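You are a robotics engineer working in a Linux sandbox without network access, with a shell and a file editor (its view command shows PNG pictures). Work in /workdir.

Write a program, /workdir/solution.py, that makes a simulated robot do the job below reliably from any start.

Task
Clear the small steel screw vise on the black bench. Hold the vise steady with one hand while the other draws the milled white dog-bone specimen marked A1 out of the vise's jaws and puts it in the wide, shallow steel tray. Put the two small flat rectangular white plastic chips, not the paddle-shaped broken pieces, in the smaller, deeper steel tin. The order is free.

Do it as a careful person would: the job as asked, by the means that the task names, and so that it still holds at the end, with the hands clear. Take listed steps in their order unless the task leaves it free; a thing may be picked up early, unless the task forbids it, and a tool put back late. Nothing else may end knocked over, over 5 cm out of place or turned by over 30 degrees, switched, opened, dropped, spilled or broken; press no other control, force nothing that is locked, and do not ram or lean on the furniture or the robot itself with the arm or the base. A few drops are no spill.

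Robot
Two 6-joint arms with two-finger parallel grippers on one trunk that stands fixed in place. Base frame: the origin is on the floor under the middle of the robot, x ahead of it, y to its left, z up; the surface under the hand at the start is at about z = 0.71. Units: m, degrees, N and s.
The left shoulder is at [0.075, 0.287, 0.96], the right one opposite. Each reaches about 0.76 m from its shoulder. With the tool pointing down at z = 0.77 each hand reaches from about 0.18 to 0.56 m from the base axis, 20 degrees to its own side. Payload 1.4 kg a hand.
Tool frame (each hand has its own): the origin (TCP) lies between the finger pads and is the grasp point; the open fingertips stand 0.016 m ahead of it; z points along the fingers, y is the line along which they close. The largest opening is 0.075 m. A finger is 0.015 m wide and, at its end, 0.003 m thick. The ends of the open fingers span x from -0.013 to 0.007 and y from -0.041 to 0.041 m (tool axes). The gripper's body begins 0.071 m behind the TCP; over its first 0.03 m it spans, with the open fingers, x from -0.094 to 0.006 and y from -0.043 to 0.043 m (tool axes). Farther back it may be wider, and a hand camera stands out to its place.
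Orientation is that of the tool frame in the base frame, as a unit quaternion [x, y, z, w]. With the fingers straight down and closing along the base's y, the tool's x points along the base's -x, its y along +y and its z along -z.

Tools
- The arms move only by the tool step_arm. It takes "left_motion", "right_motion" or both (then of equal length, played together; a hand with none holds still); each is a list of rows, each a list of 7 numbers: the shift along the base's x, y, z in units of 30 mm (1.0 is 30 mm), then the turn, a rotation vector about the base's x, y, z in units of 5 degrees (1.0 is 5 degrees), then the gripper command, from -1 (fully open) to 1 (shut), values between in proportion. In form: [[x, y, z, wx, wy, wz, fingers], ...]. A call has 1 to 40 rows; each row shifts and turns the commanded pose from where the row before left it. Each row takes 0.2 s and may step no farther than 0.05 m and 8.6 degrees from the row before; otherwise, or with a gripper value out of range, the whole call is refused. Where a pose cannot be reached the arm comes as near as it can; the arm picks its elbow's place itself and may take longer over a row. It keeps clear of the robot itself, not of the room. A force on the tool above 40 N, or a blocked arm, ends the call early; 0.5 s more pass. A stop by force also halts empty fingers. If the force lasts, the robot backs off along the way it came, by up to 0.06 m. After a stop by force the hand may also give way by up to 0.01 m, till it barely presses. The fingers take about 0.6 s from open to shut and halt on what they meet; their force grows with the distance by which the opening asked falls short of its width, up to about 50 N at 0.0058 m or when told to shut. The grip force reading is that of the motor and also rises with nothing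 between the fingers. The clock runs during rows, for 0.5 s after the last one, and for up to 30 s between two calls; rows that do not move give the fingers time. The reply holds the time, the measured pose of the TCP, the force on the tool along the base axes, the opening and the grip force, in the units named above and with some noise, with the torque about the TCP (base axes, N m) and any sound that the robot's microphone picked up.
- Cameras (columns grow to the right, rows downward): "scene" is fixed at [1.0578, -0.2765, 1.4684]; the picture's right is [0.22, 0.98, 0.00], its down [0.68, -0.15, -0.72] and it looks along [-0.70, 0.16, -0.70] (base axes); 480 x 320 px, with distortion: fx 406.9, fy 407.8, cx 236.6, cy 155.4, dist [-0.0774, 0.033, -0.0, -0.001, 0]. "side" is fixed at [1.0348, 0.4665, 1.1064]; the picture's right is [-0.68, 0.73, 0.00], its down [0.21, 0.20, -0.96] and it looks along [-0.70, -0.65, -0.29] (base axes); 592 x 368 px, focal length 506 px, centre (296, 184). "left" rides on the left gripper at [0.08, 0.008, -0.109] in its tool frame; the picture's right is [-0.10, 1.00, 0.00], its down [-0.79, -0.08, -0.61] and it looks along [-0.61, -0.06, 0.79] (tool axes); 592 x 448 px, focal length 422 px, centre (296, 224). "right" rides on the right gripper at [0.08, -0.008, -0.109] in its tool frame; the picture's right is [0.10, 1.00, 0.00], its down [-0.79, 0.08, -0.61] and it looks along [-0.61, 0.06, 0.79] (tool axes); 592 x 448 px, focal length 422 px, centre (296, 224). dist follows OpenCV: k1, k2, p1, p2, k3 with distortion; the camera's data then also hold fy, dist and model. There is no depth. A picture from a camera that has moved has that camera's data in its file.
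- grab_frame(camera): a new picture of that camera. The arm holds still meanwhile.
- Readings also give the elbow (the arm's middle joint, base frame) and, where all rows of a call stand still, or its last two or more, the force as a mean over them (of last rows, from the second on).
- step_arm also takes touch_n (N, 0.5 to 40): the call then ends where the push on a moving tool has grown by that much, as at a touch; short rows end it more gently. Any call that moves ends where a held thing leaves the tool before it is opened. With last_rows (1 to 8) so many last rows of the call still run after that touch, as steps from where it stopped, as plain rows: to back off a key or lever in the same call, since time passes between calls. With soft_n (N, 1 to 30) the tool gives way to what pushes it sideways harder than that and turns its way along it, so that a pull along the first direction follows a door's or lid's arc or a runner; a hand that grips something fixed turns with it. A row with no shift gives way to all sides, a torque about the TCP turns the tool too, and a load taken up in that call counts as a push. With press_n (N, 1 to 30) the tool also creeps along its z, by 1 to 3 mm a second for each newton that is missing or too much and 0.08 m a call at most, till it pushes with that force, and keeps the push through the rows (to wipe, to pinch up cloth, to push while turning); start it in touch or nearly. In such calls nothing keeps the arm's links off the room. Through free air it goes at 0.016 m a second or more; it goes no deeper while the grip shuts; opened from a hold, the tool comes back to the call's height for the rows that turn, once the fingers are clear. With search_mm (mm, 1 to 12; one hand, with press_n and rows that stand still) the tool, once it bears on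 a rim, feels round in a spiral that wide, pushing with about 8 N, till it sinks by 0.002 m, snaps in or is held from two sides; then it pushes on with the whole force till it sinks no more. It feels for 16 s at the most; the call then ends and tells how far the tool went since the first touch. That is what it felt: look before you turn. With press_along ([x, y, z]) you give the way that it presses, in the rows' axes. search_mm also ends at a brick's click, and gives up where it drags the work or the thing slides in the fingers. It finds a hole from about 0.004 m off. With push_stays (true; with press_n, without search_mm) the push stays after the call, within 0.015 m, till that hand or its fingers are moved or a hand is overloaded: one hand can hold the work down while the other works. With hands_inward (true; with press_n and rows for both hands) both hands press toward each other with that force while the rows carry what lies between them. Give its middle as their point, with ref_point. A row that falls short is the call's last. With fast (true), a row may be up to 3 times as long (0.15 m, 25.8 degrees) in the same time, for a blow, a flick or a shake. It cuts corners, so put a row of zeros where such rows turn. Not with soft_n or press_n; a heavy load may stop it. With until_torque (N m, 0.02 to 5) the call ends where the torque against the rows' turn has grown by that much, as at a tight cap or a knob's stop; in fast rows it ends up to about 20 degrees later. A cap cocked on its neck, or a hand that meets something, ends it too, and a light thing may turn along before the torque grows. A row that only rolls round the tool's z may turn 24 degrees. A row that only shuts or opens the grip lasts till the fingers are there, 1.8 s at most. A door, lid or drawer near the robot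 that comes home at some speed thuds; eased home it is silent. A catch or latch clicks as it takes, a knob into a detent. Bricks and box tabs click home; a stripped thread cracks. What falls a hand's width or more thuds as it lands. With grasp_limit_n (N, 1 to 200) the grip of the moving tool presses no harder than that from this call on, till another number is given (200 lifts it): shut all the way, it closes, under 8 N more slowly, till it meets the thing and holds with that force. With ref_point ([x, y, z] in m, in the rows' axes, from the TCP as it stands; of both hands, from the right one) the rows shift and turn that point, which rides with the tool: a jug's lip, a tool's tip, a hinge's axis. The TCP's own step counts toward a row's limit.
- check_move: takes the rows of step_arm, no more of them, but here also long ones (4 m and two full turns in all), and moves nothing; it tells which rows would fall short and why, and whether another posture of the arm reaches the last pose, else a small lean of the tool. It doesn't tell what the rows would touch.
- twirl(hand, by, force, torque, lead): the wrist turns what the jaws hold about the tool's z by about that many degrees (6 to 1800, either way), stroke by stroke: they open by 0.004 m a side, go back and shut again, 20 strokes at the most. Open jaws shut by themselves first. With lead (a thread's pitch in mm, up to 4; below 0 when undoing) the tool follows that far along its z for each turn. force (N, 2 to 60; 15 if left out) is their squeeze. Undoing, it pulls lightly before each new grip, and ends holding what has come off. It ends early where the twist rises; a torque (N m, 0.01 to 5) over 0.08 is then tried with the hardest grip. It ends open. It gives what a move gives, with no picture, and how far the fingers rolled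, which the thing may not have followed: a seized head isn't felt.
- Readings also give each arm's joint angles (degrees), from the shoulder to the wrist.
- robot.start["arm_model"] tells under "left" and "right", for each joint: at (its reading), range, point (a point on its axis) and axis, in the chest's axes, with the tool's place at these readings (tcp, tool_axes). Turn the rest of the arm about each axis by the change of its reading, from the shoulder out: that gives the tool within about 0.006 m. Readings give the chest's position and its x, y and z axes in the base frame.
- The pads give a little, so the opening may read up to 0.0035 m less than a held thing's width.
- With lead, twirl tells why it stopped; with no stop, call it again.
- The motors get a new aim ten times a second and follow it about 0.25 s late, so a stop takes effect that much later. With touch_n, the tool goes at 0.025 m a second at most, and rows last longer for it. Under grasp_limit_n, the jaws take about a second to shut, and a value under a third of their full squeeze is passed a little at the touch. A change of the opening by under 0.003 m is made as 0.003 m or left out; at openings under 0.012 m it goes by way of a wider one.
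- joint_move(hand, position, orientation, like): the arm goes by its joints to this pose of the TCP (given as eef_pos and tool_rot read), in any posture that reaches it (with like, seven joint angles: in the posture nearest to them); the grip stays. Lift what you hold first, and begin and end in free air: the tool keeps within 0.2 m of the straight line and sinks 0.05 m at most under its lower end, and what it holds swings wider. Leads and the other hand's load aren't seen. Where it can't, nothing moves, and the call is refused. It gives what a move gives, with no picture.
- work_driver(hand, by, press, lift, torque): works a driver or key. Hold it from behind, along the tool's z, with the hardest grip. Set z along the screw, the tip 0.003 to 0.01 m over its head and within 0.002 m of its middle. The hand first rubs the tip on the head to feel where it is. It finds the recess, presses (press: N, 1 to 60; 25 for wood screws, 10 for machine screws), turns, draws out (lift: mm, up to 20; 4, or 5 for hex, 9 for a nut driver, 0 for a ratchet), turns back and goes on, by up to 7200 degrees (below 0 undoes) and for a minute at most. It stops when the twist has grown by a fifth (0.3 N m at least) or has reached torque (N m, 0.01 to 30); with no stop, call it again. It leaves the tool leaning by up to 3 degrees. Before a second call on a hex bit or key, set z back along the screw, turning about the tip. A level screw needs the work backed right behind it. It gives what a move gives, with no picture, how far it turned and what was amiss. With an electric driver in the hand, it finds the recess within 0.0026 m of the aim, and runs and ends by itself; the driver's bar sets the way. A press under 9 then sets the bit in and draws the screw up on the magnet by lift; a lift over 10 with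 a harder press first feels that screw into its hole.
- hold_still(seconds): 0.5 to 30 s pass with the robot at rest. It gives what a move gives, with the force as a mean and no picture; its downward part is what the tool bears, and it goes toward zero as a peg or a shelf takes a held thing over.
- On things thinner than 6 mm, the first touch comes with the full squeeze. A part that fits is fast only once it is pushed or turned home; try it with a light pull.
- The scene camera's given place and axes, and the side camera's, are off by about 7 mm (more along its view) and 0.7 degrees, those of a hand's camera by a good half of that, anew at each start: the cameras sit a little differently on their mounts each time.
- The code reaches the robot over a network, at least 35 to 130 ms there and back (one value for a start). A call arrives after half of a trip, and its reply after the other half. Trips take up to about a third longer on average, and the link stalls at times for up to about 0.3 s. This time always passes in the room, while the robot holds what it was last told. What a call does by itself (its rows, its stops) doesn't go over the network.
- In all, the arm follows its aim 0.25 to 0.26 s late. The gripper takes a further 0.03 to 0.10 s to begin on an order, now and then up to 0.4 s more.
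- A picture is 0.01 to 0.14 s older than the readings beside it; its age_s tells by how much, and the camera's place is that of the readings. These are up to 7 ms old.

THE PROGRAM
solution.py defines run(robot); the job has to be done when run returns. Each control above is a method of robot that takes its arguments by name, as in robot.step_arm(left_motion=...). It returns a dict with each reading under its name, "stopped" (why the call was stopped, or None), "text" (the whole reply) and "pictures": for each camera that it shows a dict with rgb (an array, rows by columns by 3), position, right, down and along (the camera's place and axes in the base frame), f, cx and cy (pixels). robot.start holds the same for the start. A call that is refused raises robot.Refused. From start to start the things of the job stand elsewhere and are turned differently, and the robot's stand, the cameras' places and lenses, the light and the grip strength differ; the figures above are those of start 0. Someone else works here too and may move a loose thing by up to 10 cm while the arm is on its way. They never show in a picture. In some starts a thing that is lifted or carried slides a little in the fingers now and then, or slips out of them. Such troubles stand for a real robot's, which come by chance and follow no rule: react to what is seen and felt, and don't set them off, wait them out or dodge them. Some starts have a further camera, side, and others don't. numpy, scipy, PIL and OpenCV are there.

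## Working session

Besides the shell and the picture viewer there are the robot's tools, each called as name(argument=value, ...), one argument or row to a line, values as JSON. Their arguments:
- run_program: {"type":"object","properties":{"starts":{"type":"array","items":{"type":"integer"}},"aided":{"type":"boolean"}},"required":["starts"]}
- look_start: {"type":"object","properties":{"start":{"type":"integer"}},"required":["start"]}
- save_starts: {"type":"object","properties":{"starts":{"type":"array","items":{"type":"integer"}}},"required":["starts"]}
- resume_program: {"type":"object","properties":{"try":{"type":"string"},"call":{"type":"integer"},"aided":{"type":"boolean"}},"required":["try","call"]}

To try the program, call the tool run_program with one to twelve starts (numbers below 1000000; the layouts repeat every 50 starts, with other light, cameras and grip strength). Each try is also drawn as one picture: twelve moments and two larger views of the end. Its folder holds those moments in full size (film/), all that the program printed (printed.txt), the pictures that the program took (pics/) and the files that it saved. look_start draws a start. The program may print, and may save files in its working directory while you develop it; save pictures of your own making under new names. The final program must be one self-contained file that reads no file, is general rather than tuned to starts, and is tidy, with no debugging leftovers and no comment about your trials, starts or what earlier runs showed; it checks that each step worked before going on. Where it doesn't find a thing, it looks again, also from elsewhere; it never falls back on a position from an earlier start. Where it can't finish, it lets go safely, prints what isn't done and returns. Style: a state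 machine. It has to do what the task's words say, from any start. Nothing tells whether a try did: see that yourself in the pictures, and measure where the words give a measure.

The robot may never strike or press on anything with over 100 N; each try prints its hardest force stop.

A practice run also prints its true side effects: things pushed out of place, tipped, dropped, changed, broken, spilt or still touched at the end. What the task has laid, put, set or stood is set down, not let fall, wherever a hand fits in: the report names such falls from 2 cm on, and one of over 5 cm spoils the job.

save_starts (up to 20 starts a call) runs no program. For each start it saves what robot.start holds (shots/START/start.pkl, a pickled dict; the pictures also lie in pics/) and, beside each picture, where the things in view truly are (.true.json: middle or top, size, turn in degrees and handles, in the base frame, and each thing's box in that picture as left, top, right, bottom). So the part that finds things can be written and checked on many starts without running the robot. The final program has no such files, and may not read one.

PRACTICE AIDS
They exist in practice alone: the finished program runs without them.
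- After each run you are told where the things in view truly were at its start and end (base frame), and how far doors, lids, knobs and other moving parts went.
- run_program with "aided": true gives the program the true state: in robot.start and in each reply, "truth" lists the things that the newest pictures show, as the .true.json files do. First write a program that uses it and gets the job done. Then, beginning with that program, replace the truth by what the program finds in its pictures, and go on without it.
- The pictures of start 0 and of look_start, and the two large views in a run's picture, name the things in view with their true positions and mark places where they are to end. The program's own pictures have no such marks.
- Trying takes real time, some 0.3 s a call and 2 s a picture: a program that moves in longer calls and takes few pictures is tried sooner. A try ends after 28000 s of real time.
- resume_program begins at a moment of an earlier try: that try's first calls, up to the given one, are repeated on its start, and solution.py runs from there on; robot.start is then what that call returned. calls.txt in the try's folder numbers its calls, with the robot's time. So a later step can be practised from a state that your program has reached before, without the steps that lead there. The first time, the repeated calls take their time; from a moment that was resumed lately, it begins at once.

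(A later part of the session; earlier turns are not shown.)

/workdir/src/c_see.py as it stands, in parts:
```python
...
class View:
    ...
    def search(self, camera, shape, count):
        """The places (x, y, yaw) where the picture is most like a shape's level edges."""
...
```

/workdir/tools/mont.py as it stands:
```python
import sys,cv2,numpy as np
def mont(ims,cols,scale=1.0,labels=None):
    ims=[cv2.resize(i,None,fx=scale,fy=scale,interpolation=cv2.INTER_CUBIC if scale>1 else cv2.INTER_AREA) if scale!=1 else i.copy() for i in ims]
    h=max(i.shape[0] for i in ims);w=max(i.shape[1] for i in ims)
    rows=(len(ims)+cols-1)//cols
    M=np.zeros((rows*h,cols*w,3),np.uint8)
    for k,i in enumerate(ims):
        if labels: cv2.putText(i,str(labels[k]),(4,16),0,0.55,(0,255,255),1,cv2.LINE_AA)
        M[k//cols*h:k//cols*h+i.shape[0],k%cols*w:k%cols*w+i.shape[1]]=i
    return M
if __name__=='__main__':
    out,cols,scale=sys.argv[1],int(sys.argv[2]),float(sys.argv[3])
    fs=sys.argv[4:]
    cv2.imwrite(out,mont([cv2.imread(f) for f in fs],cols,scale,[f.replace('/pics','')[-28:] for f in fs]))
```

```bash
cd /workdir; awk '/STATE hand_over/{f=1} /STATE take chip/{f=0} f' runs/038_start173/dev.txt | cut -c1-190
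```

```text
STATE hand_over specimen left #98
      #99 213s l n20 d[-266.9 -160.8   10.1] -> (349 66 179.2 y-39 l-1 t22) w1.8 g21 F[ 4. -1. -0.]  
   PIC 29 #100 left vise[606 52 3]i8e(-1 5 -0) chip 1[523 132 149]i7e(0 5 0) -tin chip 2[462 118 140]i8e(-1 5 -0) tray[549 -301 125]i11e(-2 4 0)  0.3s
   PLAN setdown left None (409 -7 23.4 y-64 l1 t45) s1.5/1.8/1.3 w0 o0 c0.0 sp200 0.3s
      #101 218s l n15 d[ 61.5 -73.8 -15. ] -> (406 -7 168.1 y-64 l2 t45) w1.8 g20 F[-1.  1.  2.]  
      #102 220s l n10 d[  3.1  -0.2 -95.2] -> (409 -8 70.7 y-64 l1 t45) w1.8 g21 F[ 0. -0.  2.]  
      #103 221s l n2 d[  0.1   0.5 -15.1] -> (410 -8 57.4 y-64 l1 t45) w1.8 g21 F[ 1. -0.  0.]  
      #104 222s l n2 d[ -0.7   0.7 -13.7] -> (408 -6 42.5 y-64 l1 t45) w1.8 g21 F[-1. -1.  3.]  
      #105 223s l n2 d[ 0.7 -1.8 -7.7] -> (406 -4 31.9 y-64 l1 t44) w1.8 g21 F[-2.  1.  2.]  
      #106 224s l n2 d[ 3.2 -3.2 -0. ] -> (413 -9 34.9 y-64 l2 t46) w1.8 g21 F[-2.  2.  2.]  
      #107 225s l n2 d[-3.6  1.8 -4.6] -> (411 -9 32.2 y-64 l1 t45) w1.8 g21 F[-2.  1.  1.]  
      #108 226s l n2 d[-2.   1.6 -4. ] -> (411 -8 29.6 y-64 l1 t45) w1.8 g21 F[0. 0. 2.]  
      #109 227s l n2 d[-1.5  0.3 -4. ] -> (407 -6 23.9 y-64 l1 t45) w1.8 g20 F[-1.  1.  2.]  
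STATE let_go specimen left #109
      #110 228s l n3 d[0. 0. 0.] -> (408 -6 24.0 y-64 l1 t45) w14.7 g0 F[0. 0. 2.]  
      #111 229s l n3 d[ 0.1 -0.1 20.2] -> (406 -6 34.2 y-64 l1 t44) w14.7 g0 F[ 2. -1. -3.]  
      #112 231s l n5 d[ 2.1  0.1 40.3] -> (406 -4 72.6 y-64 l1 t44) w14.7 g0 F[ 2. -2. -3.]  
      #113 232s l n5 d[ 1.9 -2.2 40.3] -> (405 -4 109.5 y-64 l1 t44) w14.7 g0 F[-0. -1. -2.]  
      #114 234s l n5 d[ 2.3 -1.7 50.8] -> (409 -6 159.4 y-64 l1 t45) w14.7 g0 F[-0. -0. -3.]  
STATE choose specimen left #114
STATE locate specimen left #114
      #115 240s l n28 d[-228.3  536.7   58. ] -> (174 516 226.9 y89 l-0 t1) w14.7 g0 F[ 0.  1. -0.]  
      #116 246s r n23 d[196.9 471.9 -63.4] -> (363 -57 167.5 y33 l-1 t7) w74.5 g0 F[-3. -3. -1.]  
   PIC 30 #117 right vise[604 51 3]i5e(-3 4 -0) chip 1[522 133 149]i5e(-1 6 0) -tin chip 2[463 119 140]i3e(0 6 -0) -tray specimen[371 -14 90]e(-114 270 -58)  0.9s
STATE assign specimen left #117
   PLAN grip right specimen (371 19 19.0 y90 l-0 t-1) s1.3/1.3/1.2 w2 o22 c0.1 sp55 0.4s
STATE take specimen right #117
   PLAN grip right specimen (371 19 19.0 y90 l-0 t-1) s1.3/1.3/1.2 w2 o22 c0.1 sp55 0.5s
      #118 251s r n14 d[ 2.4 73.8 -6.2] -> (368 15 162.2 y90 l-0 t-1) w23.8 g0 F[-2. -1.  0.]  
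      #119 254s r n10 d[  2.9   4.1 -93. ] -> (373 22 73.3 y90 l-1 t-1) w23.8 g0 F[-0.  1.  1.]  
      #120 255s r n3 d[-1.3 -3.4 -4.4] -> (370 19 66.6 y90 l-0 t-1) w23.8 g0 F[1. 1. 1.]  
   PIC 31 #121 right -vise chip 1[521 133 149]i6e(-2 6 -0) -tin chip 2[462 119 139]i5e(-1 6 -1) -tray -specimen  0.9s
      #122 257s r n3 d[-0. -0. 20.] -> (367 12 72.7 y90 l1 t-3) w23.8 g0 F[-1.  0. -2.]  
      #123 259s r n5 d[ 4.   5.7 40.2] -> (372 18 114.3 y90 l0 t-1) w23.8 g0 F[ 1. -0. -2.]  
      #124 260s r n5 d[-5.7 -5.2 45.6] -> (368 14 161.6 y90 l-0 t-1) w23.8 g0 F[-0. -1. -2.]  
      #125 263s r n12 d[-75.3 -86.   -0.8] -> (290 -66 164.5 y49 l-7 t20) w75.0 g0 F[ 2.  2. -0.]  
      #126 264s r n3 d[  1.3  -3.3 -16.4] -> (294 -70 155.2 y48 l-6 t21) w75.0 g0 F[-1. -0.  2.]  
   PIC 32 #127 right -vise chip 1[522 132 149]i4e(-1 5 -0) tin[473 308 9]i3e(-1 2 -0) chip 2[463 119 138]i3e(-0 6 -2) -tray specimen[374 -5 90]i6e(-112 280 -58)  1.1s
   PLAN grip right specimen (374 27 19.2 y90 l-0 t-1) s1.3/1.3/1.4 w2 o22 c0.2 sp46 0.5s
      #128 270s r n12 d[69.7 90.4  4.5] -> (367 16 156.2 y89 l-0 t-2) w24.0 g0 F[6. 6. 1.]  
      #129 272s r n10 d[  7.2  12.3 -86.9] -> (373 30 73.4 y90 l-0 t-1) w21.0 g0 F[-2. -3.  0.]  
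      #130 273s r n3 d[ 1.2 -2.7 -4.3] -> (374 30 69.4 y90 l-0 t-1) w21.0 g0 F[-2. -3.  1.]  
      #131 274s r n2 d[  0.3  -2.2 -15. ] -> (374 27 56.7 y90 l-0 t-1) w21.0 g0 F[-0.  0.  1.]  
      #132 275s r n2 d[ -0.4   0.6 -15. ] -> (372 24 38.2 y90 l1 t-2) w21.0 g0 F[-4. -5.  1.]  
      #133 276s r n2 d[ 2.2  3.3 -7.5] -> (375 29 31.8 y90 l-1 t-1) w21.0 g0 F[1. 1. 1.]  
      #134 277s r n2 d[-1.4 -1.6 -5.1] -> (373 27 27.0 y90 l-0 t-1) w21.0 g0 F[-3. -4.  1.]  
      #135 278s r n2 d[ 0.4  0.1 -4. ] -> (372 27 22.1 y90 l0 t-2) w21.0 g0 F[-3. -3.  2.]  
      #136 279s r n2 d[ 1.5  0.7 -2.9] -> (374 28 18.1 y90 l0 t-1) w21.0 g0 F[-2. -2.  1.]  
      #137 281s r n3 d[0. 0. 0.] -> (375 29 15.9 y90 l-0 t-1) w0.0 g46 F[-1. -2.  1.]  
SETBACK the right hand's fingers did not close on the specimen
STATE recover specimen right #137
STATE let_go specimen right #137
      #138 282s r n3 d[-0.1 -0.1 20. ] -> (373 26 27.8 y90 l0 t-2) w0.0 g46 F[ 3.  4. -4.]  
      #139 284s r n5 d[ 2.1  3.5 40.1] -> (375 27 65.4 y90 l-0 t-2) w0.0 g46 F[ 3.  4. -1.]  
      #140 285s r n5 d[ 0.   1.6 40. ] -> (376 29 103.6 y90 l-0 t-2) w0.0 g46 F[-2. -3. -2.]  
      #141 287s r n7 d[-11.3 -10.   56.4] -> (365 21 160.2 y90 l-0 t-1) w0.0 g46 F[ 2.  1. -2.]  
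STATE choose specimen right #141
STATE locate specimen right #141
      #142 290s r n11 d[140.4 -31.7   2.8] -> (504 -8 163.7 y58 l-16 t19) w75.0 g0 F[ 4.  3. -0.]  
      #143 292s r n3 d[ 2.8 -1.7 -7.7] -> (508 -9 164.1 y58 l-16 t20) w75.0 g0 F[-1. -0.  1.]  
   PIC 33 #144 right vise[605 51 2]i3e(-2 4 -1) chip 1[521 131 149]i2e(-2 4 0) -tin chip 2[462 119 139]i1e(-1 6 -1) -tray  0.8s
      #145 295s r n8 d[ 29.5 -32.6  -4.2] -> (537 -39 161.4 y78 l-15 t19) w75.0 g0 F[-0. -0.  1.]  
      #146 296s r n3 d[-0.5  0.2 -4.3] -> (537 -40 159.9 y79 l-15 t19) w75.0 g0 F[-4. -3. -0.]  
   PIC 34 #147 right vise[605 50 3]i2e(-2 3 -0) chip 1[522 132 149]i2e(-1 5 0) tin[473 309 8]i2e(-1 3 -1) chip 2[461 118 139]i2e(-2 5 -1) -tray  0.7s
      #148 302s r n20 d[-40.   77.6  -1.6] -> (499 34 152.8 y-16 l18 t17) w75.0 g0 F[ 1. -0. -0.]  
   PIC 35 #149 right vise[605 50 3]i2e(-2 3 -0) -chip 1 -tin -chip 2 -tray  0.8s
      #150 306s r n14 d[ -50.3 -334.6   76.4] -> (446 -292 228.5 y-1 l0 t8) w75.0 g0 F[4. 1. 0.]  
   PIC 36 #151 right -vise -chip 1 -tin -chip 2 tray[548 -304 125]i5e(-3 1 0)  0.8s
      #152 310s r n12 d[   6.5 -121.   -21.2] -> (452 -412 216.3 y45 l4 t19) w75.0 g0 F[-3.  2. -1.]  
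   PIC 37 #153 right -vise -chip 1 tin[473 308 8]i5e(-1 2 -1) chip 2[461 119 139]i5e(-2 6 -1) tray[548 -302 125]i3e(-3 3 0)  0.8s
      #154 316s r n19 d[ 10.9 229.   -8.6] -> (462 -187 206.4 y-44 l-4 t19) w75.0 g0 F[-2. -1. -0.]  
   PIC 38 #155 right -vise -chip 1 -tin -chip 2 tray[548 -303 125]i2e(-3 2 0)  0.7s
      #156 321s r n17 d[-160.5  175.5  -44.9] -> (305 -13 156.7 y34 l-9 t9) w75.0 g0 F[ 3.  3. -0.]  
   PIC 39 #157 right vise[603 50 3]i6e(-4 3 -0) chip 1[522 133 149]i7e(-1 6 -0) -tin chip 2[462 119 139]i6e(-1 6 -1) -tray specimen[388 -39 90]e(-98 245 -58)  0.8s
STATE assign specimen right #157
   PLAN grip right specimen (388 -6 19.0 y89 l-0 t-2) s1.6/1.3/1.2 w2 o22 c0.1 sp60 0.4s
STATE take specimen right #157
   PLAN grip right specimen (388 -6 19.0 y89 l-0 t-2) s1.6/1.3/1.2 w2 o22 c0.1 sp60 0.5s
      #158 326s r n14 d[82.   7.1  4.6] -> (386 -7 165.4 y90 l0 t-1) w24.0 g0 F[-3. -2. -0.]  
      #159 329s r n10 d[  2.6   1.  -96.3] -> (389 -4 72.2 y90 l-0 t-1) w21.0 g0 F[-0.  1.  2.]  
      #160 330s r n3 d[-0.3 -2.1 -3.3] -> (387 -7 66.4 y90 l0 t-2) w21.0 g0 F[-3. -2.  1.]  
   PIC 40 #161 right -vise chip 1[522 133 148]i1e(-1 6 -1) -tin -chip 2 -tray -specimen  0.7s
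      #162 332s r n3 d[-0. -0. 20.] -> (384 -12 75.1 y89 l1 t-3) w21.0 g0 F[ 0. -0. -2.]  
      #163 335s r n9 d[ 1.8  2.9 85. ] -> (388 -8 159.7 y89 l0 t-2) w21.0 g0 F[ 0. -0. -2.]  
      #164 338s r n12 d[-78.4 -87.7   1.3] -> (311 -90 167.9 y48 l-7 t20) w75.0 g0 F[3. 3. 0.]  
      #165 339s r n4 d[ -2.3  -3.1 -19.4] -> (309 -92 154.0 y48 l-6 t21) w75.0 g0 F[1. 2. 1.]  
   PIC 41 #166 right -vise chip 1[522 132 148]i3e(-1 5 -1) tin[473 308 8]i3e(-1 2 -1) chip 2[462 118 140]i3e(-1 5 -0) -tray specimen[387 -36 90]i3e(-99 249 -58)  0.5s
   PLAN grip right specimen (387 -4 19.0 y89 l-0 t-2) s1.2/1.2/1.3 w2 o22 c0.1 sp59 0.4s
      #167 344s r n12 d[74.1 88.5  5.4] -> (384 -10 158.9 y89 l-0 t-2) w24.3 g0 F[5. 6. 1.]  
      #168 346s r n10 d[  3.7   6.2 -89.8] -> (389 -1 71.9 y89 l-1 t-1) w21.3 g0 F[ 0. -1.  2.]  
      #169 347s r n3 d[-1.7 -2.8 -2.9] -> (388 -3 68.4 y89 l-0 t-1) w21.3 g0 F[0. 1. 2.]  
      #170 348s r n2 d[ -0.5  -1.1 -15. ] -> (387 -4 54.4 y90 l0 t-2) w21.3 g0 F[-3. -3.  1.]  
      #171 349s r n2 d[  0.8   0.5 -14.1] -> (386 -5 38.2 y89 l0 t-2) w21.3 g0 F[-2. -2.  2.]  
      #172 350s r n2 d[ 1.2  1.1 -7.6] -> (388 -3 31.1 y90 l0 t-2) w21.3 g0 F[-2. -3.  1.]  
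      #173 351s r n2 d[-0.7 -0.6 -4.8] -> (388 -3 26.6 y89 l-0 t-1) w21.3 g0 F[ 2.  2. -1.]  
      #174 352s r n2 d[-0.3 -1.1 -4. ] -> (386 -5 22.2 y89 l0 t-2) w21.3 g0 F[-2. -1.  1.]  
      #175 353s r n2 d[ 0.9  0.8 -3.2] -> (385 -6 16.5 y89 l0 t-2) w21.3 g0 F[-3. -5.  1.]  
      #176 354s r n2 d[2.2 2.2 2.6] -> (388 -4 17.2 y89 l-0 t-2) w21.3 g0 F[-6. -6.  1.]  
      #177 356s r n3 d[0. 0. 0.] -> (389 -3 16.5 y89 l-1 t-1) w1.0 g0 F[-1.  0.  0.]  
      #178 357s r n3 d[-0. -0. 20.] -> (387 -6 28.7 y89 l0 t-2) w1.0 g0 F[ 2.  3. -2.]  
      #179 359s r n5 d[ 2.6  3.5 40.1] -> (389 -4 65.3 y89 l-0 t-1) w1.0 g0 F[-0. -0. -2.]  
      #180 360s r n5 d[ 0.8  1.  40. ] -> (390 -4 106.5 y89 l-0 t-1) w1.0 g0 F[-2. -2. -2.]  
      #181 362s r n7 d[-3.2 -1.7 53.5] -> (388 -4 161.3 y89 l-1 t-1) w1.0 g0 F[-0. -1. -2.]  
STATE put specimen right #181
   PLAN setdown right tray (547 -317 25.3 y-51 l4 t-0) s1.5/1.8/1.4 w0 o0 c0.1 sp31 0.4s
   PLAN setdown right tray (547 -317 25.3 y-51 l4 t-0) s1.5/1.8/1.4 w0 o0 c0.1 sp31 0.3s
      #182 372s r n40 d[ 132.  -317.3   -4.2] -> (521 -311 170.7 y-51 l3 t1) w1.0 g0 F[-2. -0. -0.]  
      #183 372s r n1 d[0. 0. 0.] -> (521 -312 170.6 y-51 l3 t1) w1.0 g0 F[1. 0. 1.]  
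      #184 375s r n9 d[ 25.8  -4.6 -65.3] -> (545 -317 109.0 y-51 l4 t0) w1.0 g0 F[-8.  1.  0.]  
      #185 376s r n3 d[ 1.3  0.1 -3.7] -> (547 -317 106.0 y-51 l4 t-0) w1.0 g0 F[-6.  1.  0.]  
   PIC 42 #186 right -vise -chip 1 -tin -chip 2 tray[546 -304 125]i4e(-5 1 -0)  0.3s
   PLAN setdown right tray (545 -317 25.3 y-51 l4 t-0) s1.3/1.3/1.2 w0 o0 c0.1 sp32 0.3s
      #187 378s r n3 d[-1.6 -1.7 -1.7] -> (548 -317 105.3 y-52 l4 t-0) w1.0 g0 F[ 1. -0.  2.]  
      #188 379s r n2 d[ -2.5  -0.7 -15. ] -> (545 -317 89.0 y-52 l4 t-1) w1.0 g0 F[-5.  1.  2.]  
      #189 380s r n2 d[  0.3  -0.5 -14.9] -> (546 -318 76.2 y-51 l4 t-0) w1.0 g0 F[-0.  1.  2.]  
      #190 380s r n2 d[ -0.7   0.2 -15. ] -> (545 -318 60.8 y-51 l4 t-0) w1.0 g0 F[-4. -0.  2.]  
      #191 381s r n2 d[ -0.1   0.6 -14.2] -> (544 -318 46.0 y-51 l4 t-1) w1.0 g0 F[-4.  1.  1.]  
      #192 382s r n2 d[ 1.6  0.3 -8.2] -> (545 -318 35.8 y-51 l4 t-0) w1.0 g0 F[2. 0. 1.]  
      #193 383s r n2 d[ 0.2  0.6 -4.2] -> (547 -317 35.2 y-51 l4 t0) w1.0 g0 F[-1.  0.  2.]  
      #194 384s r n2 d[-1.5 -0.1 -4.1] -> (545 -317 32.4 y-51 l4 t-0) w1.0 g0 F[-3.  0.  2.]  
      #195 385s r n2 d[ 0.2  0.1 -4. ] -> (542 -317 24.4 y-52 l3 t-1) w1.0 g0 F[-7.  1.  1.]  
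      #196 386s r n2 d[ 3.6 -0.1  1. ] -> (547 -318 23.8 y-51 l4 t-0) w1.0 g0 F[-6.  1.  1.]  
      #197 388s r n3 d[0. 0. 0.] -> (547 -318 22.8 y-52 l4 t0) w14.0 g0 F[ 2. -1. -0.]  
      #198 389s r n3 d[-0.  0. 20.] -> (543 -317 32.9 y-52 l4 t-1) w14.0 g0 F[ 5. -1. -1.]  
      #199 390s r n5 d[ 4.9 -0.8 40.1] -> (547 -318 70.5 y-52 l4 t-0) w14.0 g0 F[-1. -1. -3.]  
      #200 392s r n5 d[ 0.8  0.  40. ] -> (548 -318 109.3 y-52 l4 t0) w14.0 g0 F[-5.  1. -1.]  
      #201 394s r n7 d[-28.4   0.4  50.6] -> (525 -316 166.0 y-52 l5 t1) w14.0 g0 F[ 6. -1. -1.]  
STATE inspect specimen right #201
      #202 397s r n12 d[-89.7  33.3  -3.1] -> (432 -284 161.9 y-9 l6 t19) w75.0 g0 F[ 4. -0.  0.]  
      #203 398s r n3 d[  3.2   1.9 -11.2] -> (437 -281 158.4 y-9 l6 t20) w75.0 g0 F[1. 1. 1.]  
   PIC 43 #204 right -vise -chip 1 -tin -chip 2 tray[547 -304 125]i2e(-4 1 -0)  0.3s
   SHOWS specimen False [ 0.527 -0.291 -0.898]
      #205 402s r n8 d[ 33.5 -36.1   4.4] -> (469 -317 163.2 y9 l8 t8) w75.0 g0 F[-4.  1.  0.]  
   PIC 44 #206 right vise[603 49 3]i3e(-4 2 -0) -chip 1 -tin -chip 2 tray[546 -303 125]i1e(-5 2 0)  0.2s
   SHOWS specimen False [ 0.527 -0.291 -0.898]
      #207 406s r n12 d[ 17.3 -57.   -4. ] -> (488 -375 161.5 y53 l9 t18) w75.0 g0 F[-4.  1.  0.]  
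      #208 407s r n3 d[ -1.3   1.7 -10.4] -> (487 -373 150.8 y53 l10 t18) w75.0 g0 F[ 7. -2.  2.]  
   PIC 45 #209 right vise[603 49 2]i1e(-4 2 -1) -chip 1 -tin -chip 2 tray[546 -302 125]i2e(-5 3 0)  0.3s
   SHOWS specimen False [ 0.527 -0.291 -0.898]
STATE let_go specimen right #209
STATE choose specimen right #209
STATE locate specimen right #209
STATE assign specimen right #209
   PLAN grip left chip 1 (521 131 16.0 y-32 l0 t6) s1.6/1.6/1.4 w18 o38 c0.0 sp29 0.8s
   PLAN grip left chip 2 (462 118 16.0 y-40 l0 t0) s1.5/1.5/1.3 w18 o38 c0.0 sp53 0.6s
```

View /workdir/runs/038_start173/film.png

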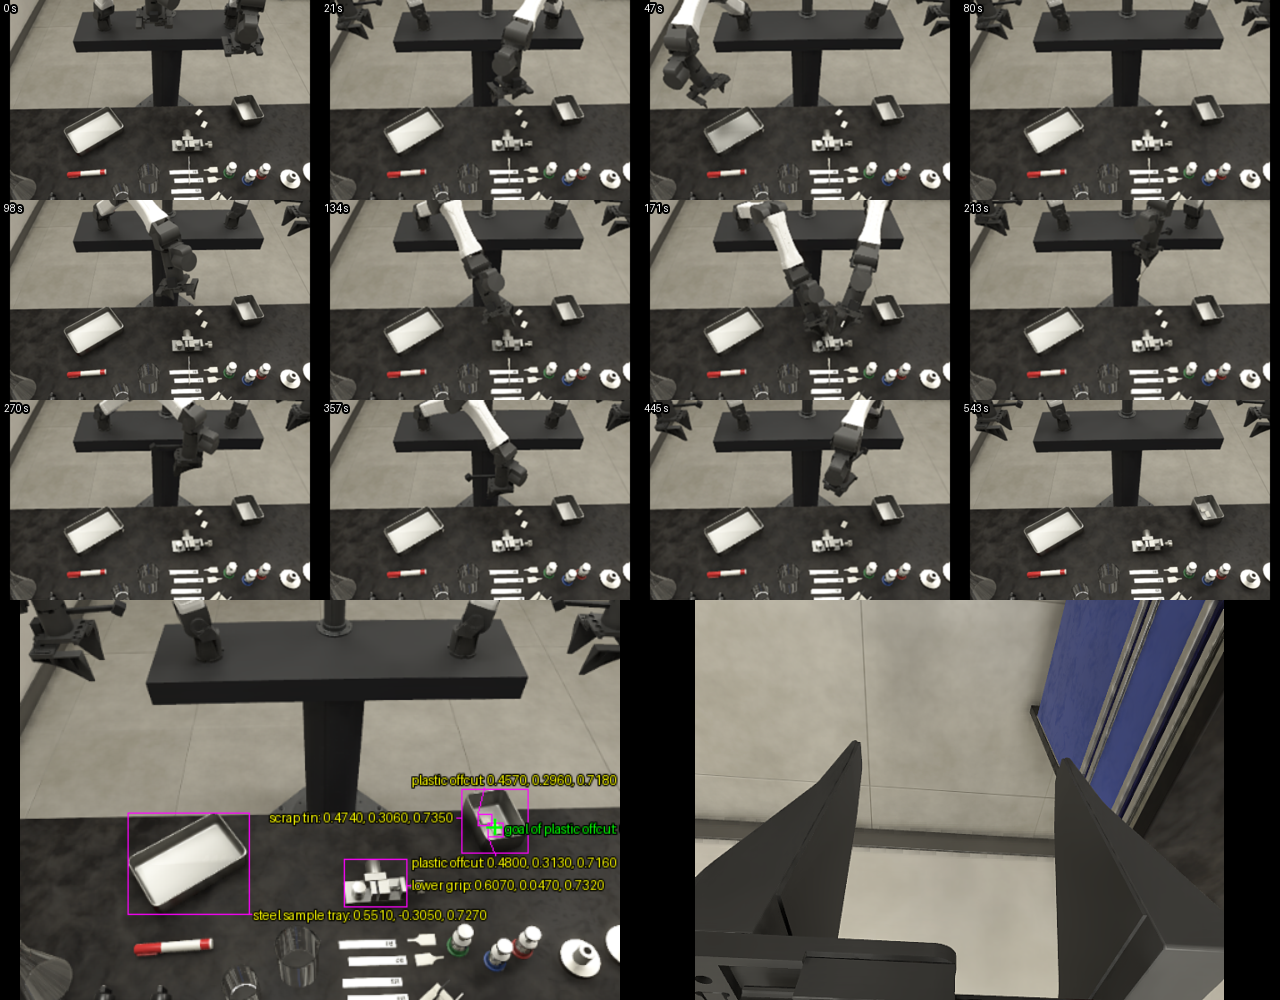

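```bash
cd /workdir; r=runs/038_start173; python3 tools/mont.py v/a.png 3 0.75 $r/o29.jpg $r/o30.jpg $r/o31.jpg $r/o32.jpg $r/o39.jpg $r/o41.jpg; cat src/d_world.py
```

```text
JOINT_SIGMA = np.array([1.5, 1.5, 1.5, 3.5, 3.5, 4.5]) * DEG
MOUNT_SIGMA = np.array([0.0023, 0.0023, 0.005] + [0.3 * DEG] * 3)
STAND_SIGMA = np.array([0.005, 0.005, 0.01] + [0.55 * DEG] * 3)
WOBBLE_SIGMA = np.array([0.0015] * 3 + [0.3 * DEG] * 3)
STEEP = 0.6
BESIDE = np.vstack([np.zeros(3), 0.007 * heading(np.arange(6) * np.pi / 3)])


class Fit(namedtuple("Fit", "shape mean cov shown matched strain")):
    """An outline laid on a picture: the estimate, its samples' fate, and how far it strained the prior."""

    @property
    def place(self):
        return self.mean[-4:-1]

    @property
    def score(self):
        return self.matched.sum() / self.shown.sum()


def kind_of(name):
    return name.split()[0]


def finger_outline(opening):
    """The two fingers' outline against a light ground, in the tool's frame."""
    inner = np.array([(6, -0.4, 16), (-5.5, -0.4, 16), (-18, -0.4, 2.5), (-36.5, -0.4, -25)])
    outer = np.array([(6, 1.1, 15), (6, 6.2, -13), (6, 11, -25)])
    one = Shape([(a, b, [0, into, 0]) for line, into in ((inner, 1), (outer, -1))
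                 for a, b in zip(line, line[1:])], [], 3)
    parts = (one.points + [0, opening / 2, 0], one.along, one.outward)
    return [np.vstack([part, part * [1, -1, 1]]) for part in parts]


def nudged(pose, twist):
    """A pose shifted and turned along its own axes."""
    return Pose(pose.p + (pose.R @ twist[..., :3, None])[..., 0], pose.R @ turn(twist[..., 3:]))


def adjust(view, camera, outline, prior, prior_cov, reaches):
    """Fits unknowns so that outline samples fall on the picture's edges.

    camera(values) is the camera's pose in the outline's frame. The last unknown is how far (px)
    bright edges bloom outward. Returns the estimate, its covariance and which samples matched.
    """
    mean, stiffness = prior, np.linalg.inv(prior_cov)
    probes = np.vstack([np.zeros(len(mean)), 1e-5 * np.eye(len(mean))])
    for reach in reaches:
        cameras = camera(mean + probes)
        pixels, normals = view.outline(pick(cameras, 0), *outline)
        offset, found = view.edges(pixels, normals, reach)
        J = dot(view.project(cameras, outline[0])[1:] - pixels, normals).T / 1e-5
        J[:, -1] = 1
        offset, change = offset - mean[-1], np.zeros(len(mean))
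        for scale in np.maximum(reach * np.array([1.0, 0.5, 0.35]), 0.7):
            weight = found / (1 + ((offset - J @ change) / scale) ** 2) ** 2
            weight = weight / (0.7 * scale) ** 2 * min(1.0, 40 / len(offset))
            cov = np.linalg.inv(stiffness + J.T * weight @ J)
            change = cov @ (J.T @ (weight * offset) + stiffness @ (prior - mean))
        mean = mean + change
    return mean, cov, found & (np.abs(offset - J @ change) < 0.45 * reach)


class World:
    """What the pictures have told about the things, the cameras' mounts and the joints' errors."""

    def __init__(self, cameras):
        self.filter = Filter()
        self.shapes = {}
        self.chip_count = 0
        self.last_seen = {}
        self.anchored = set()
        self.bare = np.zeros(GRID.shape[:2], np.uint8)
        for name in cameras:
            self.filter.reset(name, MOUNT_SIGMA if name in HANDS else STAND_SIGMA)
        for hand in HANDS:
            self.doubt(hand)

    def joint_error(self, hand):
        return self.filter[hand + " joints"]

    def doubt(self, hand):
        """Gives up what was learnt about an arm's joints."""
        self.filter.reset(hand + " joints", JOINT_SIGMA)
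        self.anchored.discard(hand)

    def thing(self, name):
        if name not in self.shapes:
            raise Setback(f"the {kind_of(name)} is no longer where it was")
        return Thing(self.shapes[name], on_bench(self.filter[name]))

    def things(self, *but):
        return [self.thing(name) for name in self.shapes if name not in but]

    def fixtures(self, *but):
        """The things that are tall enough to hide others."""
        return self.things("specimen", *self.known("chip"), *but)

    def gap(self, thing, name):
        """How far a known thing's outline is from another thing."""
        shape, pose = self.thing(name)
        return thing.distance(to_base(pose, shape.points)).min()

    def known(self, kind):
        return [name for name in self.shapes if kind_of(name) == kind]

    def forget(self, name):
        self.shapes.pop(name, None)
        self.filter.drop(name)

    def unknowns(self, view):
        """Where the filter keeps what a view's camera pose depends on."""
        more = ("wobble", view.name + " joints") if view.name in HANDS else ()
        return self.filter.index(view.name, *more)

    def camera(self, view, values=None):
        if values is None:
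            values = self.filter.mean[self.unknowns(view)]
        pose = view.given
        if view.name in HANDS:
            joints = view.joints[view.name]
            read = forward(view.name, joints)[0]
            true = nudged(forward(view.name, joints + values[..., 12:18])[0], values[..., 6:12])
            pose = Pose(true.p + true.R @ ((pose.p - read.p) @ read.R), true.R @ read.R.T @ pose.R)
        return nudged(pose, values[..., :6])

    def begin(self, view):
        """Prepares for a new picture: fresh wobble, and the arms are masked out."""
        self.filter.reset("wobble", WOBBLE_SIGMA)
        if view.name in HANDS:
            self.filter.loosen(view.name + " joints", 0.05 * JOINT_SIGMA)
        camera = self.camera(view)
        for hand in HANDS:
            pose = forward(hand, view.joints[hand] + self.joint_error(hand))[0]
            centres, radii = arm_spheres(hand, pose, view.openings[hand])
            ends = np.cumsum([len(FINGER), len(FINGER), len(PALM), len(HOUSING), 3])
            parts = np.split(np.arange(len(radii)), ends)
            for part in parts[:3] if hand == view.name else parts:
                view.cover(camera, centres[part], radii[part])

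    def prior(self, index, sigma, mean):
        """The estimate of some unknowns, followed by further, independent ones."""
        cov = np.diag(np.r_[np.zeros(len(index)), np.square(sigma)])
        cov[:len(index), :len(index)] = self.filter.cov[np.ix_(index, index)]
        return np.r_[self.filter.mean[index], mean], cov

    def unhidden(self, view, points, things):
        camera = self.camera(view)
        shown = view.shows(view.project(camera, points))
        for thing in things:
            shown &= ~thing.hides(points, camera.p)
        return shown

    def visible(self, view, thing, name):
        """A thing's outline as it faces the camera, and which of its samples nothing hides."""
        shape, camera = thing.shape, self.camera(view)
        facing = [1, -1 if shape.upright and thing.local(camera.p)[1] < 0 else 1, 1]
        outline = [part * facing for part in (shape.points, shape.along, shape.outward)]
        if shape is CHIP:
            # A wall that faces the camera may be bright or dark, so its middle stands for it.
            outline[0] -= np.outer(shape.outward @ thing.local(camera.p) > 0, 0.002 * UP)
        points = to_base(thing.pose, outline[0])
        return outline, self.unhidden(view, points, [thing] * (shape is VISE) + self.fixtures(name))

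    def fit(self, view, name, shape, place):
        """Fits a shape's outline near a place, together with the camera's pose."""
        thing, index = Thing(shape, on_bench(place)), self.unknowns(view)
        outline, shown = self.visible(view, thing, name)
        if shown.mean() < 0.3:
            return None
        scale = view.f / np.linalg.norm(thing.pose.p - self.camera(view).p) / 1000
        bloom = max(0.4, scale * (shape is CHIP))
        prior, prior_cov = self.prior(index, [0.03, 0.03, 0.3, bloom], np.r_[place, 0.3])
        reaches = np.maximum(scale * np.array([5, 3.5, 2.5, 1.5, 1.2]) * max(1, shape.radius / 0.06), 2)
        reaches = np.r_[reaches, max(2, 1.2 * scale)]

        def camera(values):
            return seen_from(on_bench(values[..., -4:-1]), self.camera(view, values))

        mean, cov, hits = adjust(view, camera, [part[shown] for part in outline], prior, prior_cov, reaches)
        matched = np.zeros(len(shown), bool)
        matched[shown] = hits
        strain = (mean - prior) @ np.linalg.solve(prior_cov, mean - prior)
        return Fit(shape, mean, cov, shown, matched, strain)

    def keep(self, view, name, fit):
        """Takes a fit into the estimate."""
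        self.filter.reset("sighting", [0.03, 0.03, 0.3], fit.place)
        index = np.r_[self.unknowns(view), self.filter.index("sighting")]
        self.filter.accept(index, fit.mean[:-1], fit.cov[:-1, :-1])
        self.filter.replace(name, "sighting", fit.shape.period, [0.001, 0.001, 0.0006 / fit.shape.radius])
        self.shapes[name] = fit.shape
        self.last_seen[kind_of(name)] = fit.place

    def calibrate(self, view):
        """Finds how a hand's camera sits on its mount from the outline of the fingers."""
        mount = seen_from(forward(view.name, view.joints[view.name])[0], view.given)
        index = self.filter.index(view.name)
        prior, prior_cov = self.prior(index, [0.2], [0.0])
        outline = finger_outline(view.openings[view.name])
        fits = [adjust(view, lambda values: nudged(mount, values[..., :6]), outline, prior, prior_cov,
                       np.r_[first, 10, 7, 5, 3, 3]) for first in ([30, 20, 14], [20, 14], [])]
        mean, cov, matched = max(fits, key=lambda fit: fit[2].sum())
        if matched.reshape(2, -1).mean(1).min() < 0.6:
            return False
        self.filter.accept(index, mean[:6], cov[:6, :6] + 0.01 * prior_cov[:6, :6])
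        return True

    def brightness(self, view, fit, points):
        """The picture's brightness at points of a fitted thing's frame."""
        return view.brightness(view.project(self.camera(view, fit.mean), to_base(on_bench(fit.place), points)))

    def has_neck(self, view, fit):
        """Whether a narrow, bright neck leads on from a rectangle's end, as on a broken piece."""
        white = np.median(self.brightness(view, fit, CHIP_FACE))
        for end in (-1, 1):
            points = np.array([(end * x, y, 2) for x in (22, 26, 30) for y in (-8, -3, -1.5, 0, 1.5, 3, 8)])
            bright = (self.brightness(view, fit, points / 1000) > 0.6 * white).reshape(3, -1)
            if bright[:, 1:-1].any(1).all() and bright[:, [0, -1]].mean() < 0.4:
                return True
        return False

    def is_chip(self, view, fit):
        """A chip is a blank, bright rectangle of the right size with dark bench along every side."""
        eye, pose = self.camera(view, fit.mean).p, on_bench(fit.place)
        shown = self.unhidden(view, to_base(pose, CHIP_FACE), self.fixtures())
        if shown.mean() < 0.7 or not self.unhidden(view, to_base(pose, CHIP_FACE * [2.5, 1.5, 1]), []).all():
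            return False
        face = self.brightness(view, fit, CHIP_FACE[shown])
        facing = CHIP.outward @ pose.R.T @ (eye - pose.p) > 0
        around = CHIP.points + 0.003 * CHIP.outward - 0.004 * facing[:, None] * UP
        dark = self.brightness(view, fit, around) < 0.6 * np.median(face)
        shown = self.unhidden(view, to_base(pose, around), self.fixtures())
        bloom = fit.mean[-1] * np.linalg.norm(eye - pose.p) / view.f
        return (all(dark[CHIP.side == side].mean() > 0.3 and (dark | ~shown)[CHIP.side == side].mean() > 0.7
                    for side in range(4))
                and dark.mean() > 0.6 and dark[shown].mean() > 0.88
                and np.percentile(face, 3) > 0.6 * np.median(face) and -0.0007 < bloom < 0.0012)

    def is_specimen(self, view, fit):
        """Both tabs and an unbroken neck must show; a standing one must be seen from the side."""
        thing = Thing(fit.shape, on_bench(fit.place))
        part = np.digitize(fit.shape.points[:, 0], [-0.0225, 0.0225])
        if min(fit.matched[part == i].mean() for i in range(3)) < (0.3 if fit.shape.upright else 0.45):
            return False
        if fit.shape is CLAMPED and not ("vise" in self.shapes and self.thing("vise").distance(
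                to_base(thing.pose, CLAMPED.points)).min() < 0.002):
            return False
        if fit.shape.upright:
            return abs(unit(thing.local(self.camera(view).p))[1]) > 0.25
        neck = self.brightness(view, fit, np.linspace([-0.024, 0, 0.003], [0.024, 0, 0.003], 25))
        return neck.min() > 0.6 * np.median(neck)

    def convinces(self, view, name, fit, expected):
        """Whether a fit is the thing. Less is asked where the thing was expected."""
        if fit is None or fit.strain > 20 or fit.shape is CHIP and self.has_neck(view, fit):
            return False
        least = 0.58 if fit.shape.upright else 0.75 if fit.shape in (CHIP, LYING) else 0.85
        if expected:
            return fit.score > least - 0.1 and fit.matched.sum() > 15
        if view.name not in HANDS:
            return fit.score > 0.68 and fit.shown.mean() > 0.6
        if fit.score < least or fit.shown.mean() < (0.7 if fit.shape is CHIP else 0.6):
            return False
        if unit(self.camera(view).p - on_bench(fit.place).p)[2] < STEEP - 0.05:
            return False
        if name in self.shapes and np.linalg.norm((self.filter[name] - fit.place)[:2]) > 0.15:
            return False
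        if name == "specimen":
            return self.is_specimen(view, fit)
        if any(np.linalg.norm(self.filter[other][:2] - fit.place[:2]) < room
               for other, room in (("tray", 0.08), ("tin", 0.045), ("vise", 0.02))
               if other != name and other in self.shapes):
            return False
        return fit.shape is not CHIP or self.is_chip(view, fit)

    def follow(self, view, name):
        """Looks for a known thing where it is expected, then just beside that place."""
        place, fits = self.filter[name], []
        for shift in BESIDE:
            fit = self.fit(view, name, self.shapes[name], place + shift)
            if self.convinces(view, name, fit, True) and np.linalg.norm((fit.place - place)[:2]) < 0.012:
                fits.append(fit)
                if fit.score > 0.95:
                    break
        if fits:
            self.keep(view, name, max(fits, key=lambda fit: fit.score - 0.01 * fit.strain))
        return bool(fits)

    def shows(self, view, kind, place):
        """Whether a picture shows a kind of thing at about a place in a container, where it may
        look lighter or darker than the steel."""
        return any(self.convinces(version, kind, self.fit(version, kind, shape, place + shift), True)
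                   for shift, shape, version in product(BESIDE, SHAPES[kind], (view, view.negative())))

    def discover(self, view, kind):
        """Searches the whole picture for a kind of thing; gives the convincing fits, best first."""
        count = 10 if kind in ("chip", "specimen") else 3
        fits = [self.fit(view, kind, shape, place) for shape in SHAPES[kind]
                for place in view.search(self.camera(view), shape, count)]
        return sorted((fit for fit in fits if self.convinces(view, kind, fit, False)),
                      key=lambda fit: 0.01 * fit.strain - fit.matched.mean())

    def leads(self, view, kind):
        """Where a fixed camera's picture suggests that a thing may be."""
        self.begin(view)
        return [fit.place for fit in self.discover(view, kind)[:2]]

    def in_plain_view(self, view, name):
        thing, eye = self.thing(name), self.camera(view).p
        sight = thing.local(eye)
        return (np.linalg.norm(sight) < 0.42 and unit(sight)[2] > STEEP
                and not (thing.shape.upright and abs(unit(sight)[1]) < 0.25)
                and self.visible(view, thing, name)[1].mean() > (0.7 if name == "vise" else 0.85))

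    def note_bare(self, view):
        """Notes where a picture shows the dark bench with nothing on it."""
        camera, points = self.camera(view), GRID.reshape(-1, 3)
        pixels = view.project(camera, points)
        shown = view.shows(pixels) & (unit(camera.p - points)[:, 2] > 0.6)
        dark = view.brightness(pixels) < 0.55 * np.percentile(view.gray, 99.5)
        self.bare.flat[shown] = dark[shown]

    def room(self, points):
        """How far the bench is known to be bare all round points."""
        room = cv2.distanceTransform(np.pad(self.bare, 1), cv2.DIST_L2, 5) * GRID_STEP
        cells = np.round((points[..., :2] - WORK_AREA[0]) / GRID_STEP).astype(int) + 1
        return room[tuple(np.moveaxis(np.clip(cells, 0, np.array(room.shape) - 1), -1, 0))]

    def observe(self, view, kinds):
        """Updates the things of some kinds from a hand's picture; gives the names of those it shows."""
        self.begin(view)
        seen = set()
        for name in [kind for kind in ("vise", "tray", "tin", "specimen") if kind in kinds]:
            if name in self.shapes and self.follow(view, name):
                seen.add(name)
            else:
                for fit in self.discover(view, name)[:1]:
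                    self.keep(view, name, fit)
                    seen.add(name)
            # Only the vise's outline is rich enough to be trusted while an arm's errors are unknown.
            if not seen and view.name not in self.anchored:
                return seen
            self.anchored.add(view.name)
        for name in [name for name in self.shapes if name not in seen and kind_of(name) in kinds]:
            if self.follow(view, name):
                seen.add(name)
            elif self.in_plain_view(view, name):
                self.forget(name)
        for place in [fit.place for fit in self.discover(view, "chip")]:
            near = [name for name in self.known("chip")
                    if np.linalg.norm((self.filter[name] - place)[:2]) < 0.017]
            self.chip_count += not near
            name = (near + [f"chip {self.chip_count}"])[0]
            fit = self.fit(view, name, CHIP, place)
            if fit and name not in seen:
                self.keep(view, name, fit)
                seen.add(name)
        self.note_bare(view)
        return seen
```

View /workdir/v/a.png

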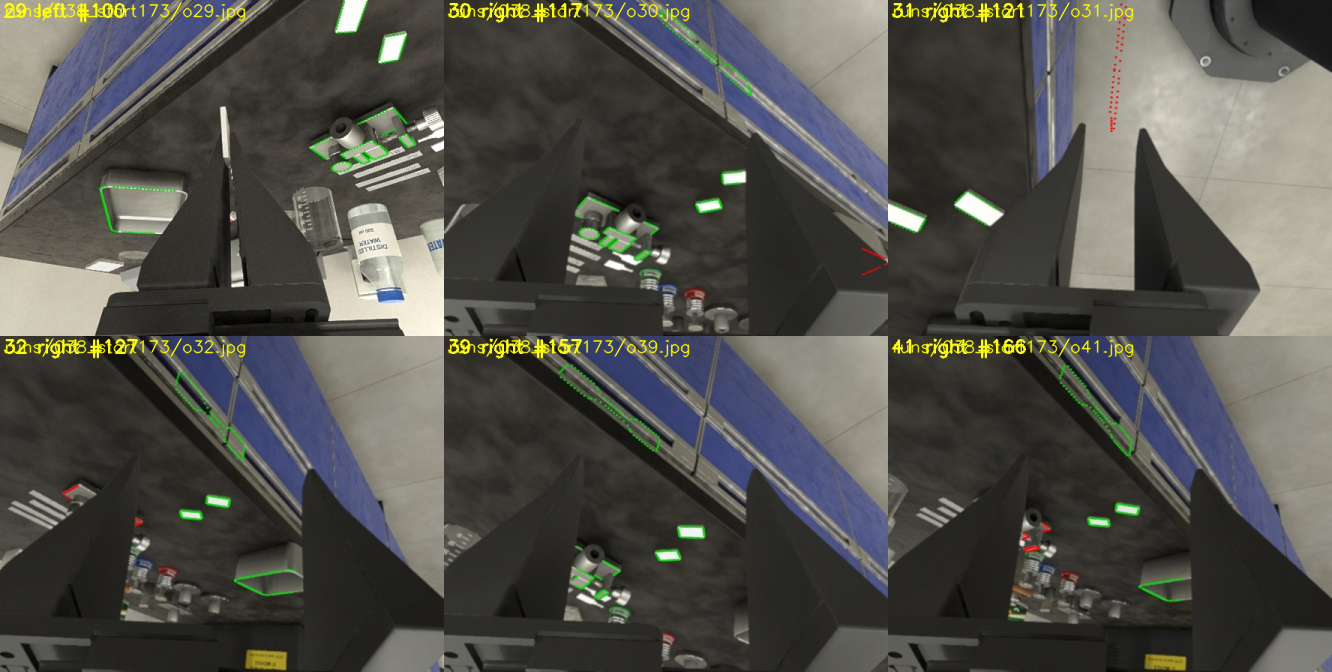

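```bash
cd /workdir; python3 - <<'E'
import glob,re,collections
C=collections.Counter();ex={}
for f in sorted(glob.glob('runs/0[23]*/dev.txt')):
    for l in open(f):
        m=re.search(r'#(\d+) \d+s ([lr]) n\d+ .* w([\d.-]+) g(-?\d+) ',l)
        if m:
            w,g=float(m[3]),int(m[4])
            if w<4 or (w<27 and g>3):
                k=(round(w*2)/2 if w<4 else round(w), g//5*5);C[k]+=1;ex.setdefault(k,f.split('/')[1]+'#'+m[1])
for k in sorted(C):print(k,C[k],ex[k],end=' | ')
E
```

```text
(0.0, 0) 154 024_start24#86 | (0.0, 10) 4 038_start127#68 | (0.0, 15) 2 038_start127#70 | (0.0, 30) 6 033_start103#186 | (0.0, 35) 412 020_start3#165 | (0.0, 40) 339 020_start3#171 | (0.0, 45) 57 024_start5#539 | (1.0, 0) 19 038_start173#177 | (1.0, 15) 10 020_start0#73 | (1.0, 20) 63 020_start0#64 | (1.0, 25) 16 020_start3#62 | (1.0, 30) 12 020_start6#67 | (1.5, 15) 48 021_start13#58 | (1.5, 20) 863 020_start0#60 | (1.5, 25) 35 023_start20#78 | (1.5, 30) 4 020_start6#63 | (2.0, 15) 13 034_start113#66 | (2.0, 20) 30 034_start113#65 | (9, 20) 2 030_start24#51 | (9, 30) 2 023_start20#52 | (9, 35) 2 035_start120#50 | (9, 40) 1 035_start124#58 | (17, 15) 117 020_start0#103 | (17, 20) 3 020_start6#106 | (17, 45) 82 020_start0#112 | (17, 50) 1376 020_start0#104 | (17, 55) 362 020_start1#105 | (17, 60) 96 024_start24#203 | (19, 15) 147 030_start5#89 | (19, 20) 22 032_start52#115 | (25, 15) 1 035_start128#76 | (25, 20) 1 038_start127#247 | (26, 15) 7 020_start0#48 | (26, 20) 3 021_start9#61 | (26, 40) 10 033_start103#283 | (26, 45) 26 023_start18#190 | (26, 50) 9 024_start24#353 | (27, 15) 7 023_start18#60 | (27, 45) 8 023_start17#213 | (27, 50) 11 030_start5#54 | (27, 55) 5 024_start24#352 | 
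```

```bash
cd /workdir; python3 tools/sum.py 038_start127 | cut -c1-260 | head -8; awk '/STATE hold_vise/{c++} c==1' runs/038_start127/dev.txt | awk '/STATE take/{f=1} /STATE locate/{if(f)exit} f' | cut -c1-170
```

```text
038_start127 p3Lv p4Lv p5Lvc p6Lvs p8Lc4snc p9Lcsnc p10Lv4cs5nc p11Lvsn p12Rv10c19s8n26c21 p13Rvcsnc p14Rvcsn p16Rt p17Rs12t4 p18Rs5n7c7t p19Rt 
  hold_vise specr#38 p20Lv (546 4 36.8 y2 l-28 t40) s1.3/1.2/1.2 w26 o46 c10.7 sp120 d(0 1 0) w26.4 g19 
  take specr#51 p21Rv6s6 (656 -3 17.2 y17 l12 t46) s1.5/1.3/1.2 w2 o22 c8.7 sp14 d(2 1 1) w0.0 g14 !!the right hand's fingers did not close on the specimen!! p22Rv4c6n6c5 p23Rvcnc p24Rvcns p25Rt7 p26Rn9c8t5 p27Rt 
  hold_vise specl#90 p28Rv4c5s (546 1 39.0 y1 l17 t21) s1.2/1.2/1.2 w26 o46 c6.4 sp37 d(-2 1 -2) w26.6 g16 
  take specl#103 p29Lv p30Lvc4s26 !!the left hand has no way to the specimen!! 
  slide_vise specl#118 p31Lvcs (544 5 39.2 y-0 l-9 t21) s1.1/1.1/1.1 w26 o46 c0.3 sp29 d(0 1 0) w27.5 g17 p32Lct4v 
  take chipl#140 p33Lncv (468 113 16.0 y-131 l0 t-2) s1.1/1.1/1.0 w30 o50 c0.6 sp45 d(0 0 -0) w29.2 g17 put chipl#160 p34Lnsv p35Lcnsv 
  take chipl#183 p36Ln p37Lcnsv (563 102 15.9 y51 l-0 t30) s1.1/1.1/1.1 w30 o45 c5.9 sp16 d(2 0 2) w29.2 g17 put chipl#211 p38Lnt4s p39Lntsv 
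STATE take specimen right #51
   PLAN grip right specimen (654 -5 17.3 y17 l12 t45) s1.9/2.0/1.8 w2 o22 c8.2 sp14 0.5s
      #52 122s r n29 d[446.5 491.5 -61.8] -> (619 -19 164.8 y17 l13 t44) w22.0 g0 F[-6. -3. -0.]  
      #53 125s r n11 d[ 34.9  15.7 -96.9] -> (653 -4 67.8 y17 l12 t44) w22.0 g0 F[-7. -3.  2.]  
      #54 126s r n3 d[ 1.1 -0.8 -0.5] -> (656 -3 70.1 y18 l12 t46) w22.0 g0 F[-0.  0.  1.]  
   PIC 21 #55 right vise[577 1 361]i6e(20 4 -0) -chip 1 specimen[690 -0 357]i6e(21 3 2) -tin -chip 2 -tray  0.3s
   PLAN grip right specimen (656 -3 17.2 y17 l12 t46) s1.5/1.3/1.2 w2 o22 c8.7 sp14 0.6s
      #56 128s r n3 d[ 1.1 -0.7  1.1] -> (656 -2 66.0 y18 l12 t45) w22.0 g0 F[-7. -2.  1.]  
      #57 129s r n2 d[  0.4  -0.4 -14.9] -> (657 -2 55.3 y17 l12 t46) w22.0 g0 F[6. 3. 0.]  
      #58 130s r n2 d[ -1.1  -0.9 -14.9] -> (655 -3 36.6 y17 l12 t45) w22.0 g0 F[-5. -2.  1.]  
      #59 131s r n2 d[ 1.5  0.3 -7.8] -> (655 -3 28.5 y17 l12 t45) w22.0 g0 F[-6. -3.  2.]  
      #60 132s r n2 d[ 1.5  0.2 -4.6] -> (657 -3 25.5 y18 l12 t46) w22.0 g0 F[-5. -2.  3.]  
      #61 133s r n2 d[-1.   0.2 -3.9] -> (657 -3 20.7 y18 l12 t46) w22.0 g0 F[-5. -3.  3.]  
      #62 134s r n2 d[-0.5  0.3 -3.5] -> (658 -3 18.8 y18 l12 t46) w22.0 g0 F[-5. -2.  2.]  
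      #63 135s r n2 d[-1.5  0.2 -1.6] -> (658 -2 18.9 y18 l12 t46) w22.0 g0 F[-2. -1.  2.]  
      #64 136s r n2 d[-1.4 -0.3 -1.7] -> (658 -2 19.3 y18 l12 t46) w22.0 g0 F[2. 1. 2.]  
      #65 137s r n2 d[-1.3 -0.5 -2. ] -> (658 -2 18.8 y18 l12 t46) w22.0 g0 F[-6. -3.  3.]  
      #66 138s r n2 d[-1.4 -0.5 -1.6] -> (657 -2 18.8 y18 l12 t46) w22.0 g0 F[-7. -2.  3.]  
      #67 139s r n2 d[-1.3 -0.6 -1.6] -> (657 -2 18.8 y18 l12 t46) w22.0 g0 F[-3. -2.  3.]  
      #68 141s r n3 d[0. 0. 0.] -> (658 -2 18.3 y17 l12 t46) w0.0 g14 F[1. 1. 3.]  
SETBACK the right hand's fingers did not close on the specimen
STATE recover specimen right #68
STATE let_go specimen right #68
      #69 142s r n3 d[-0.1 -0.1 19.9] -> (655 -5 19.4 y17 l12 t45) w0.0 g14 F[ 7.  4. -3.]  
      #70 144s r n5 d[ 2.6  2.4 39.7] -> (651 -5 49.4 y17 l11 t44) w0.0 g15 F[ 6.  2. -3.]  
      #71 145s r n5 d[ 7.6  3.2 39.5] -> (658 -3 87.7 y17 l12 t46) w0.0 g14 F[ 1.  1. -2.]  
      #72 147s r n9 d[-31.8 -16.3  71.4] -> (633 -16 166.2 y18 l12 t47) w0.0 g14 F[6. 3. 0.]  
      #73 150s r n12 d[ -30.7 -149.4   -2.1] -> (598 -163 165.5 y17 l12 t46) w0.0 g15 F[ 6.  2. -1.]  
      #74 152s l n3 d[0. 0. 0.] -> (547 7 37.3 y2 l-28 t39) w39.4 g0 F[-1.  0.  2.]  
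      #75 153s l n3 d[ 0.1 -0.  19.9] -> (543 8 44.6 y2 l-27 t39) w39.4 g0 F[ 2. -0. -2.]  
      #76 154s l n5 d[ 4.7 -1.8 39.7] -> (547 9 82.5 y2 l-27 t39) w39.4 g0 F[ 3. -2. -1.]  
      #77 157s l n8 d[ 0.9 -2.5 77.1] -> (546 7 158.5 y2 l-28 t40) w39.4 g0 F[ 0. -1. -3.]  
      #78 163s l n28 d[-363.5  499.1   72.2] -> (177 519 230.0 y90 l-1 t1) w39.4 g0 F[2. 3. 0.]  
STATE choose specimen right #78
```

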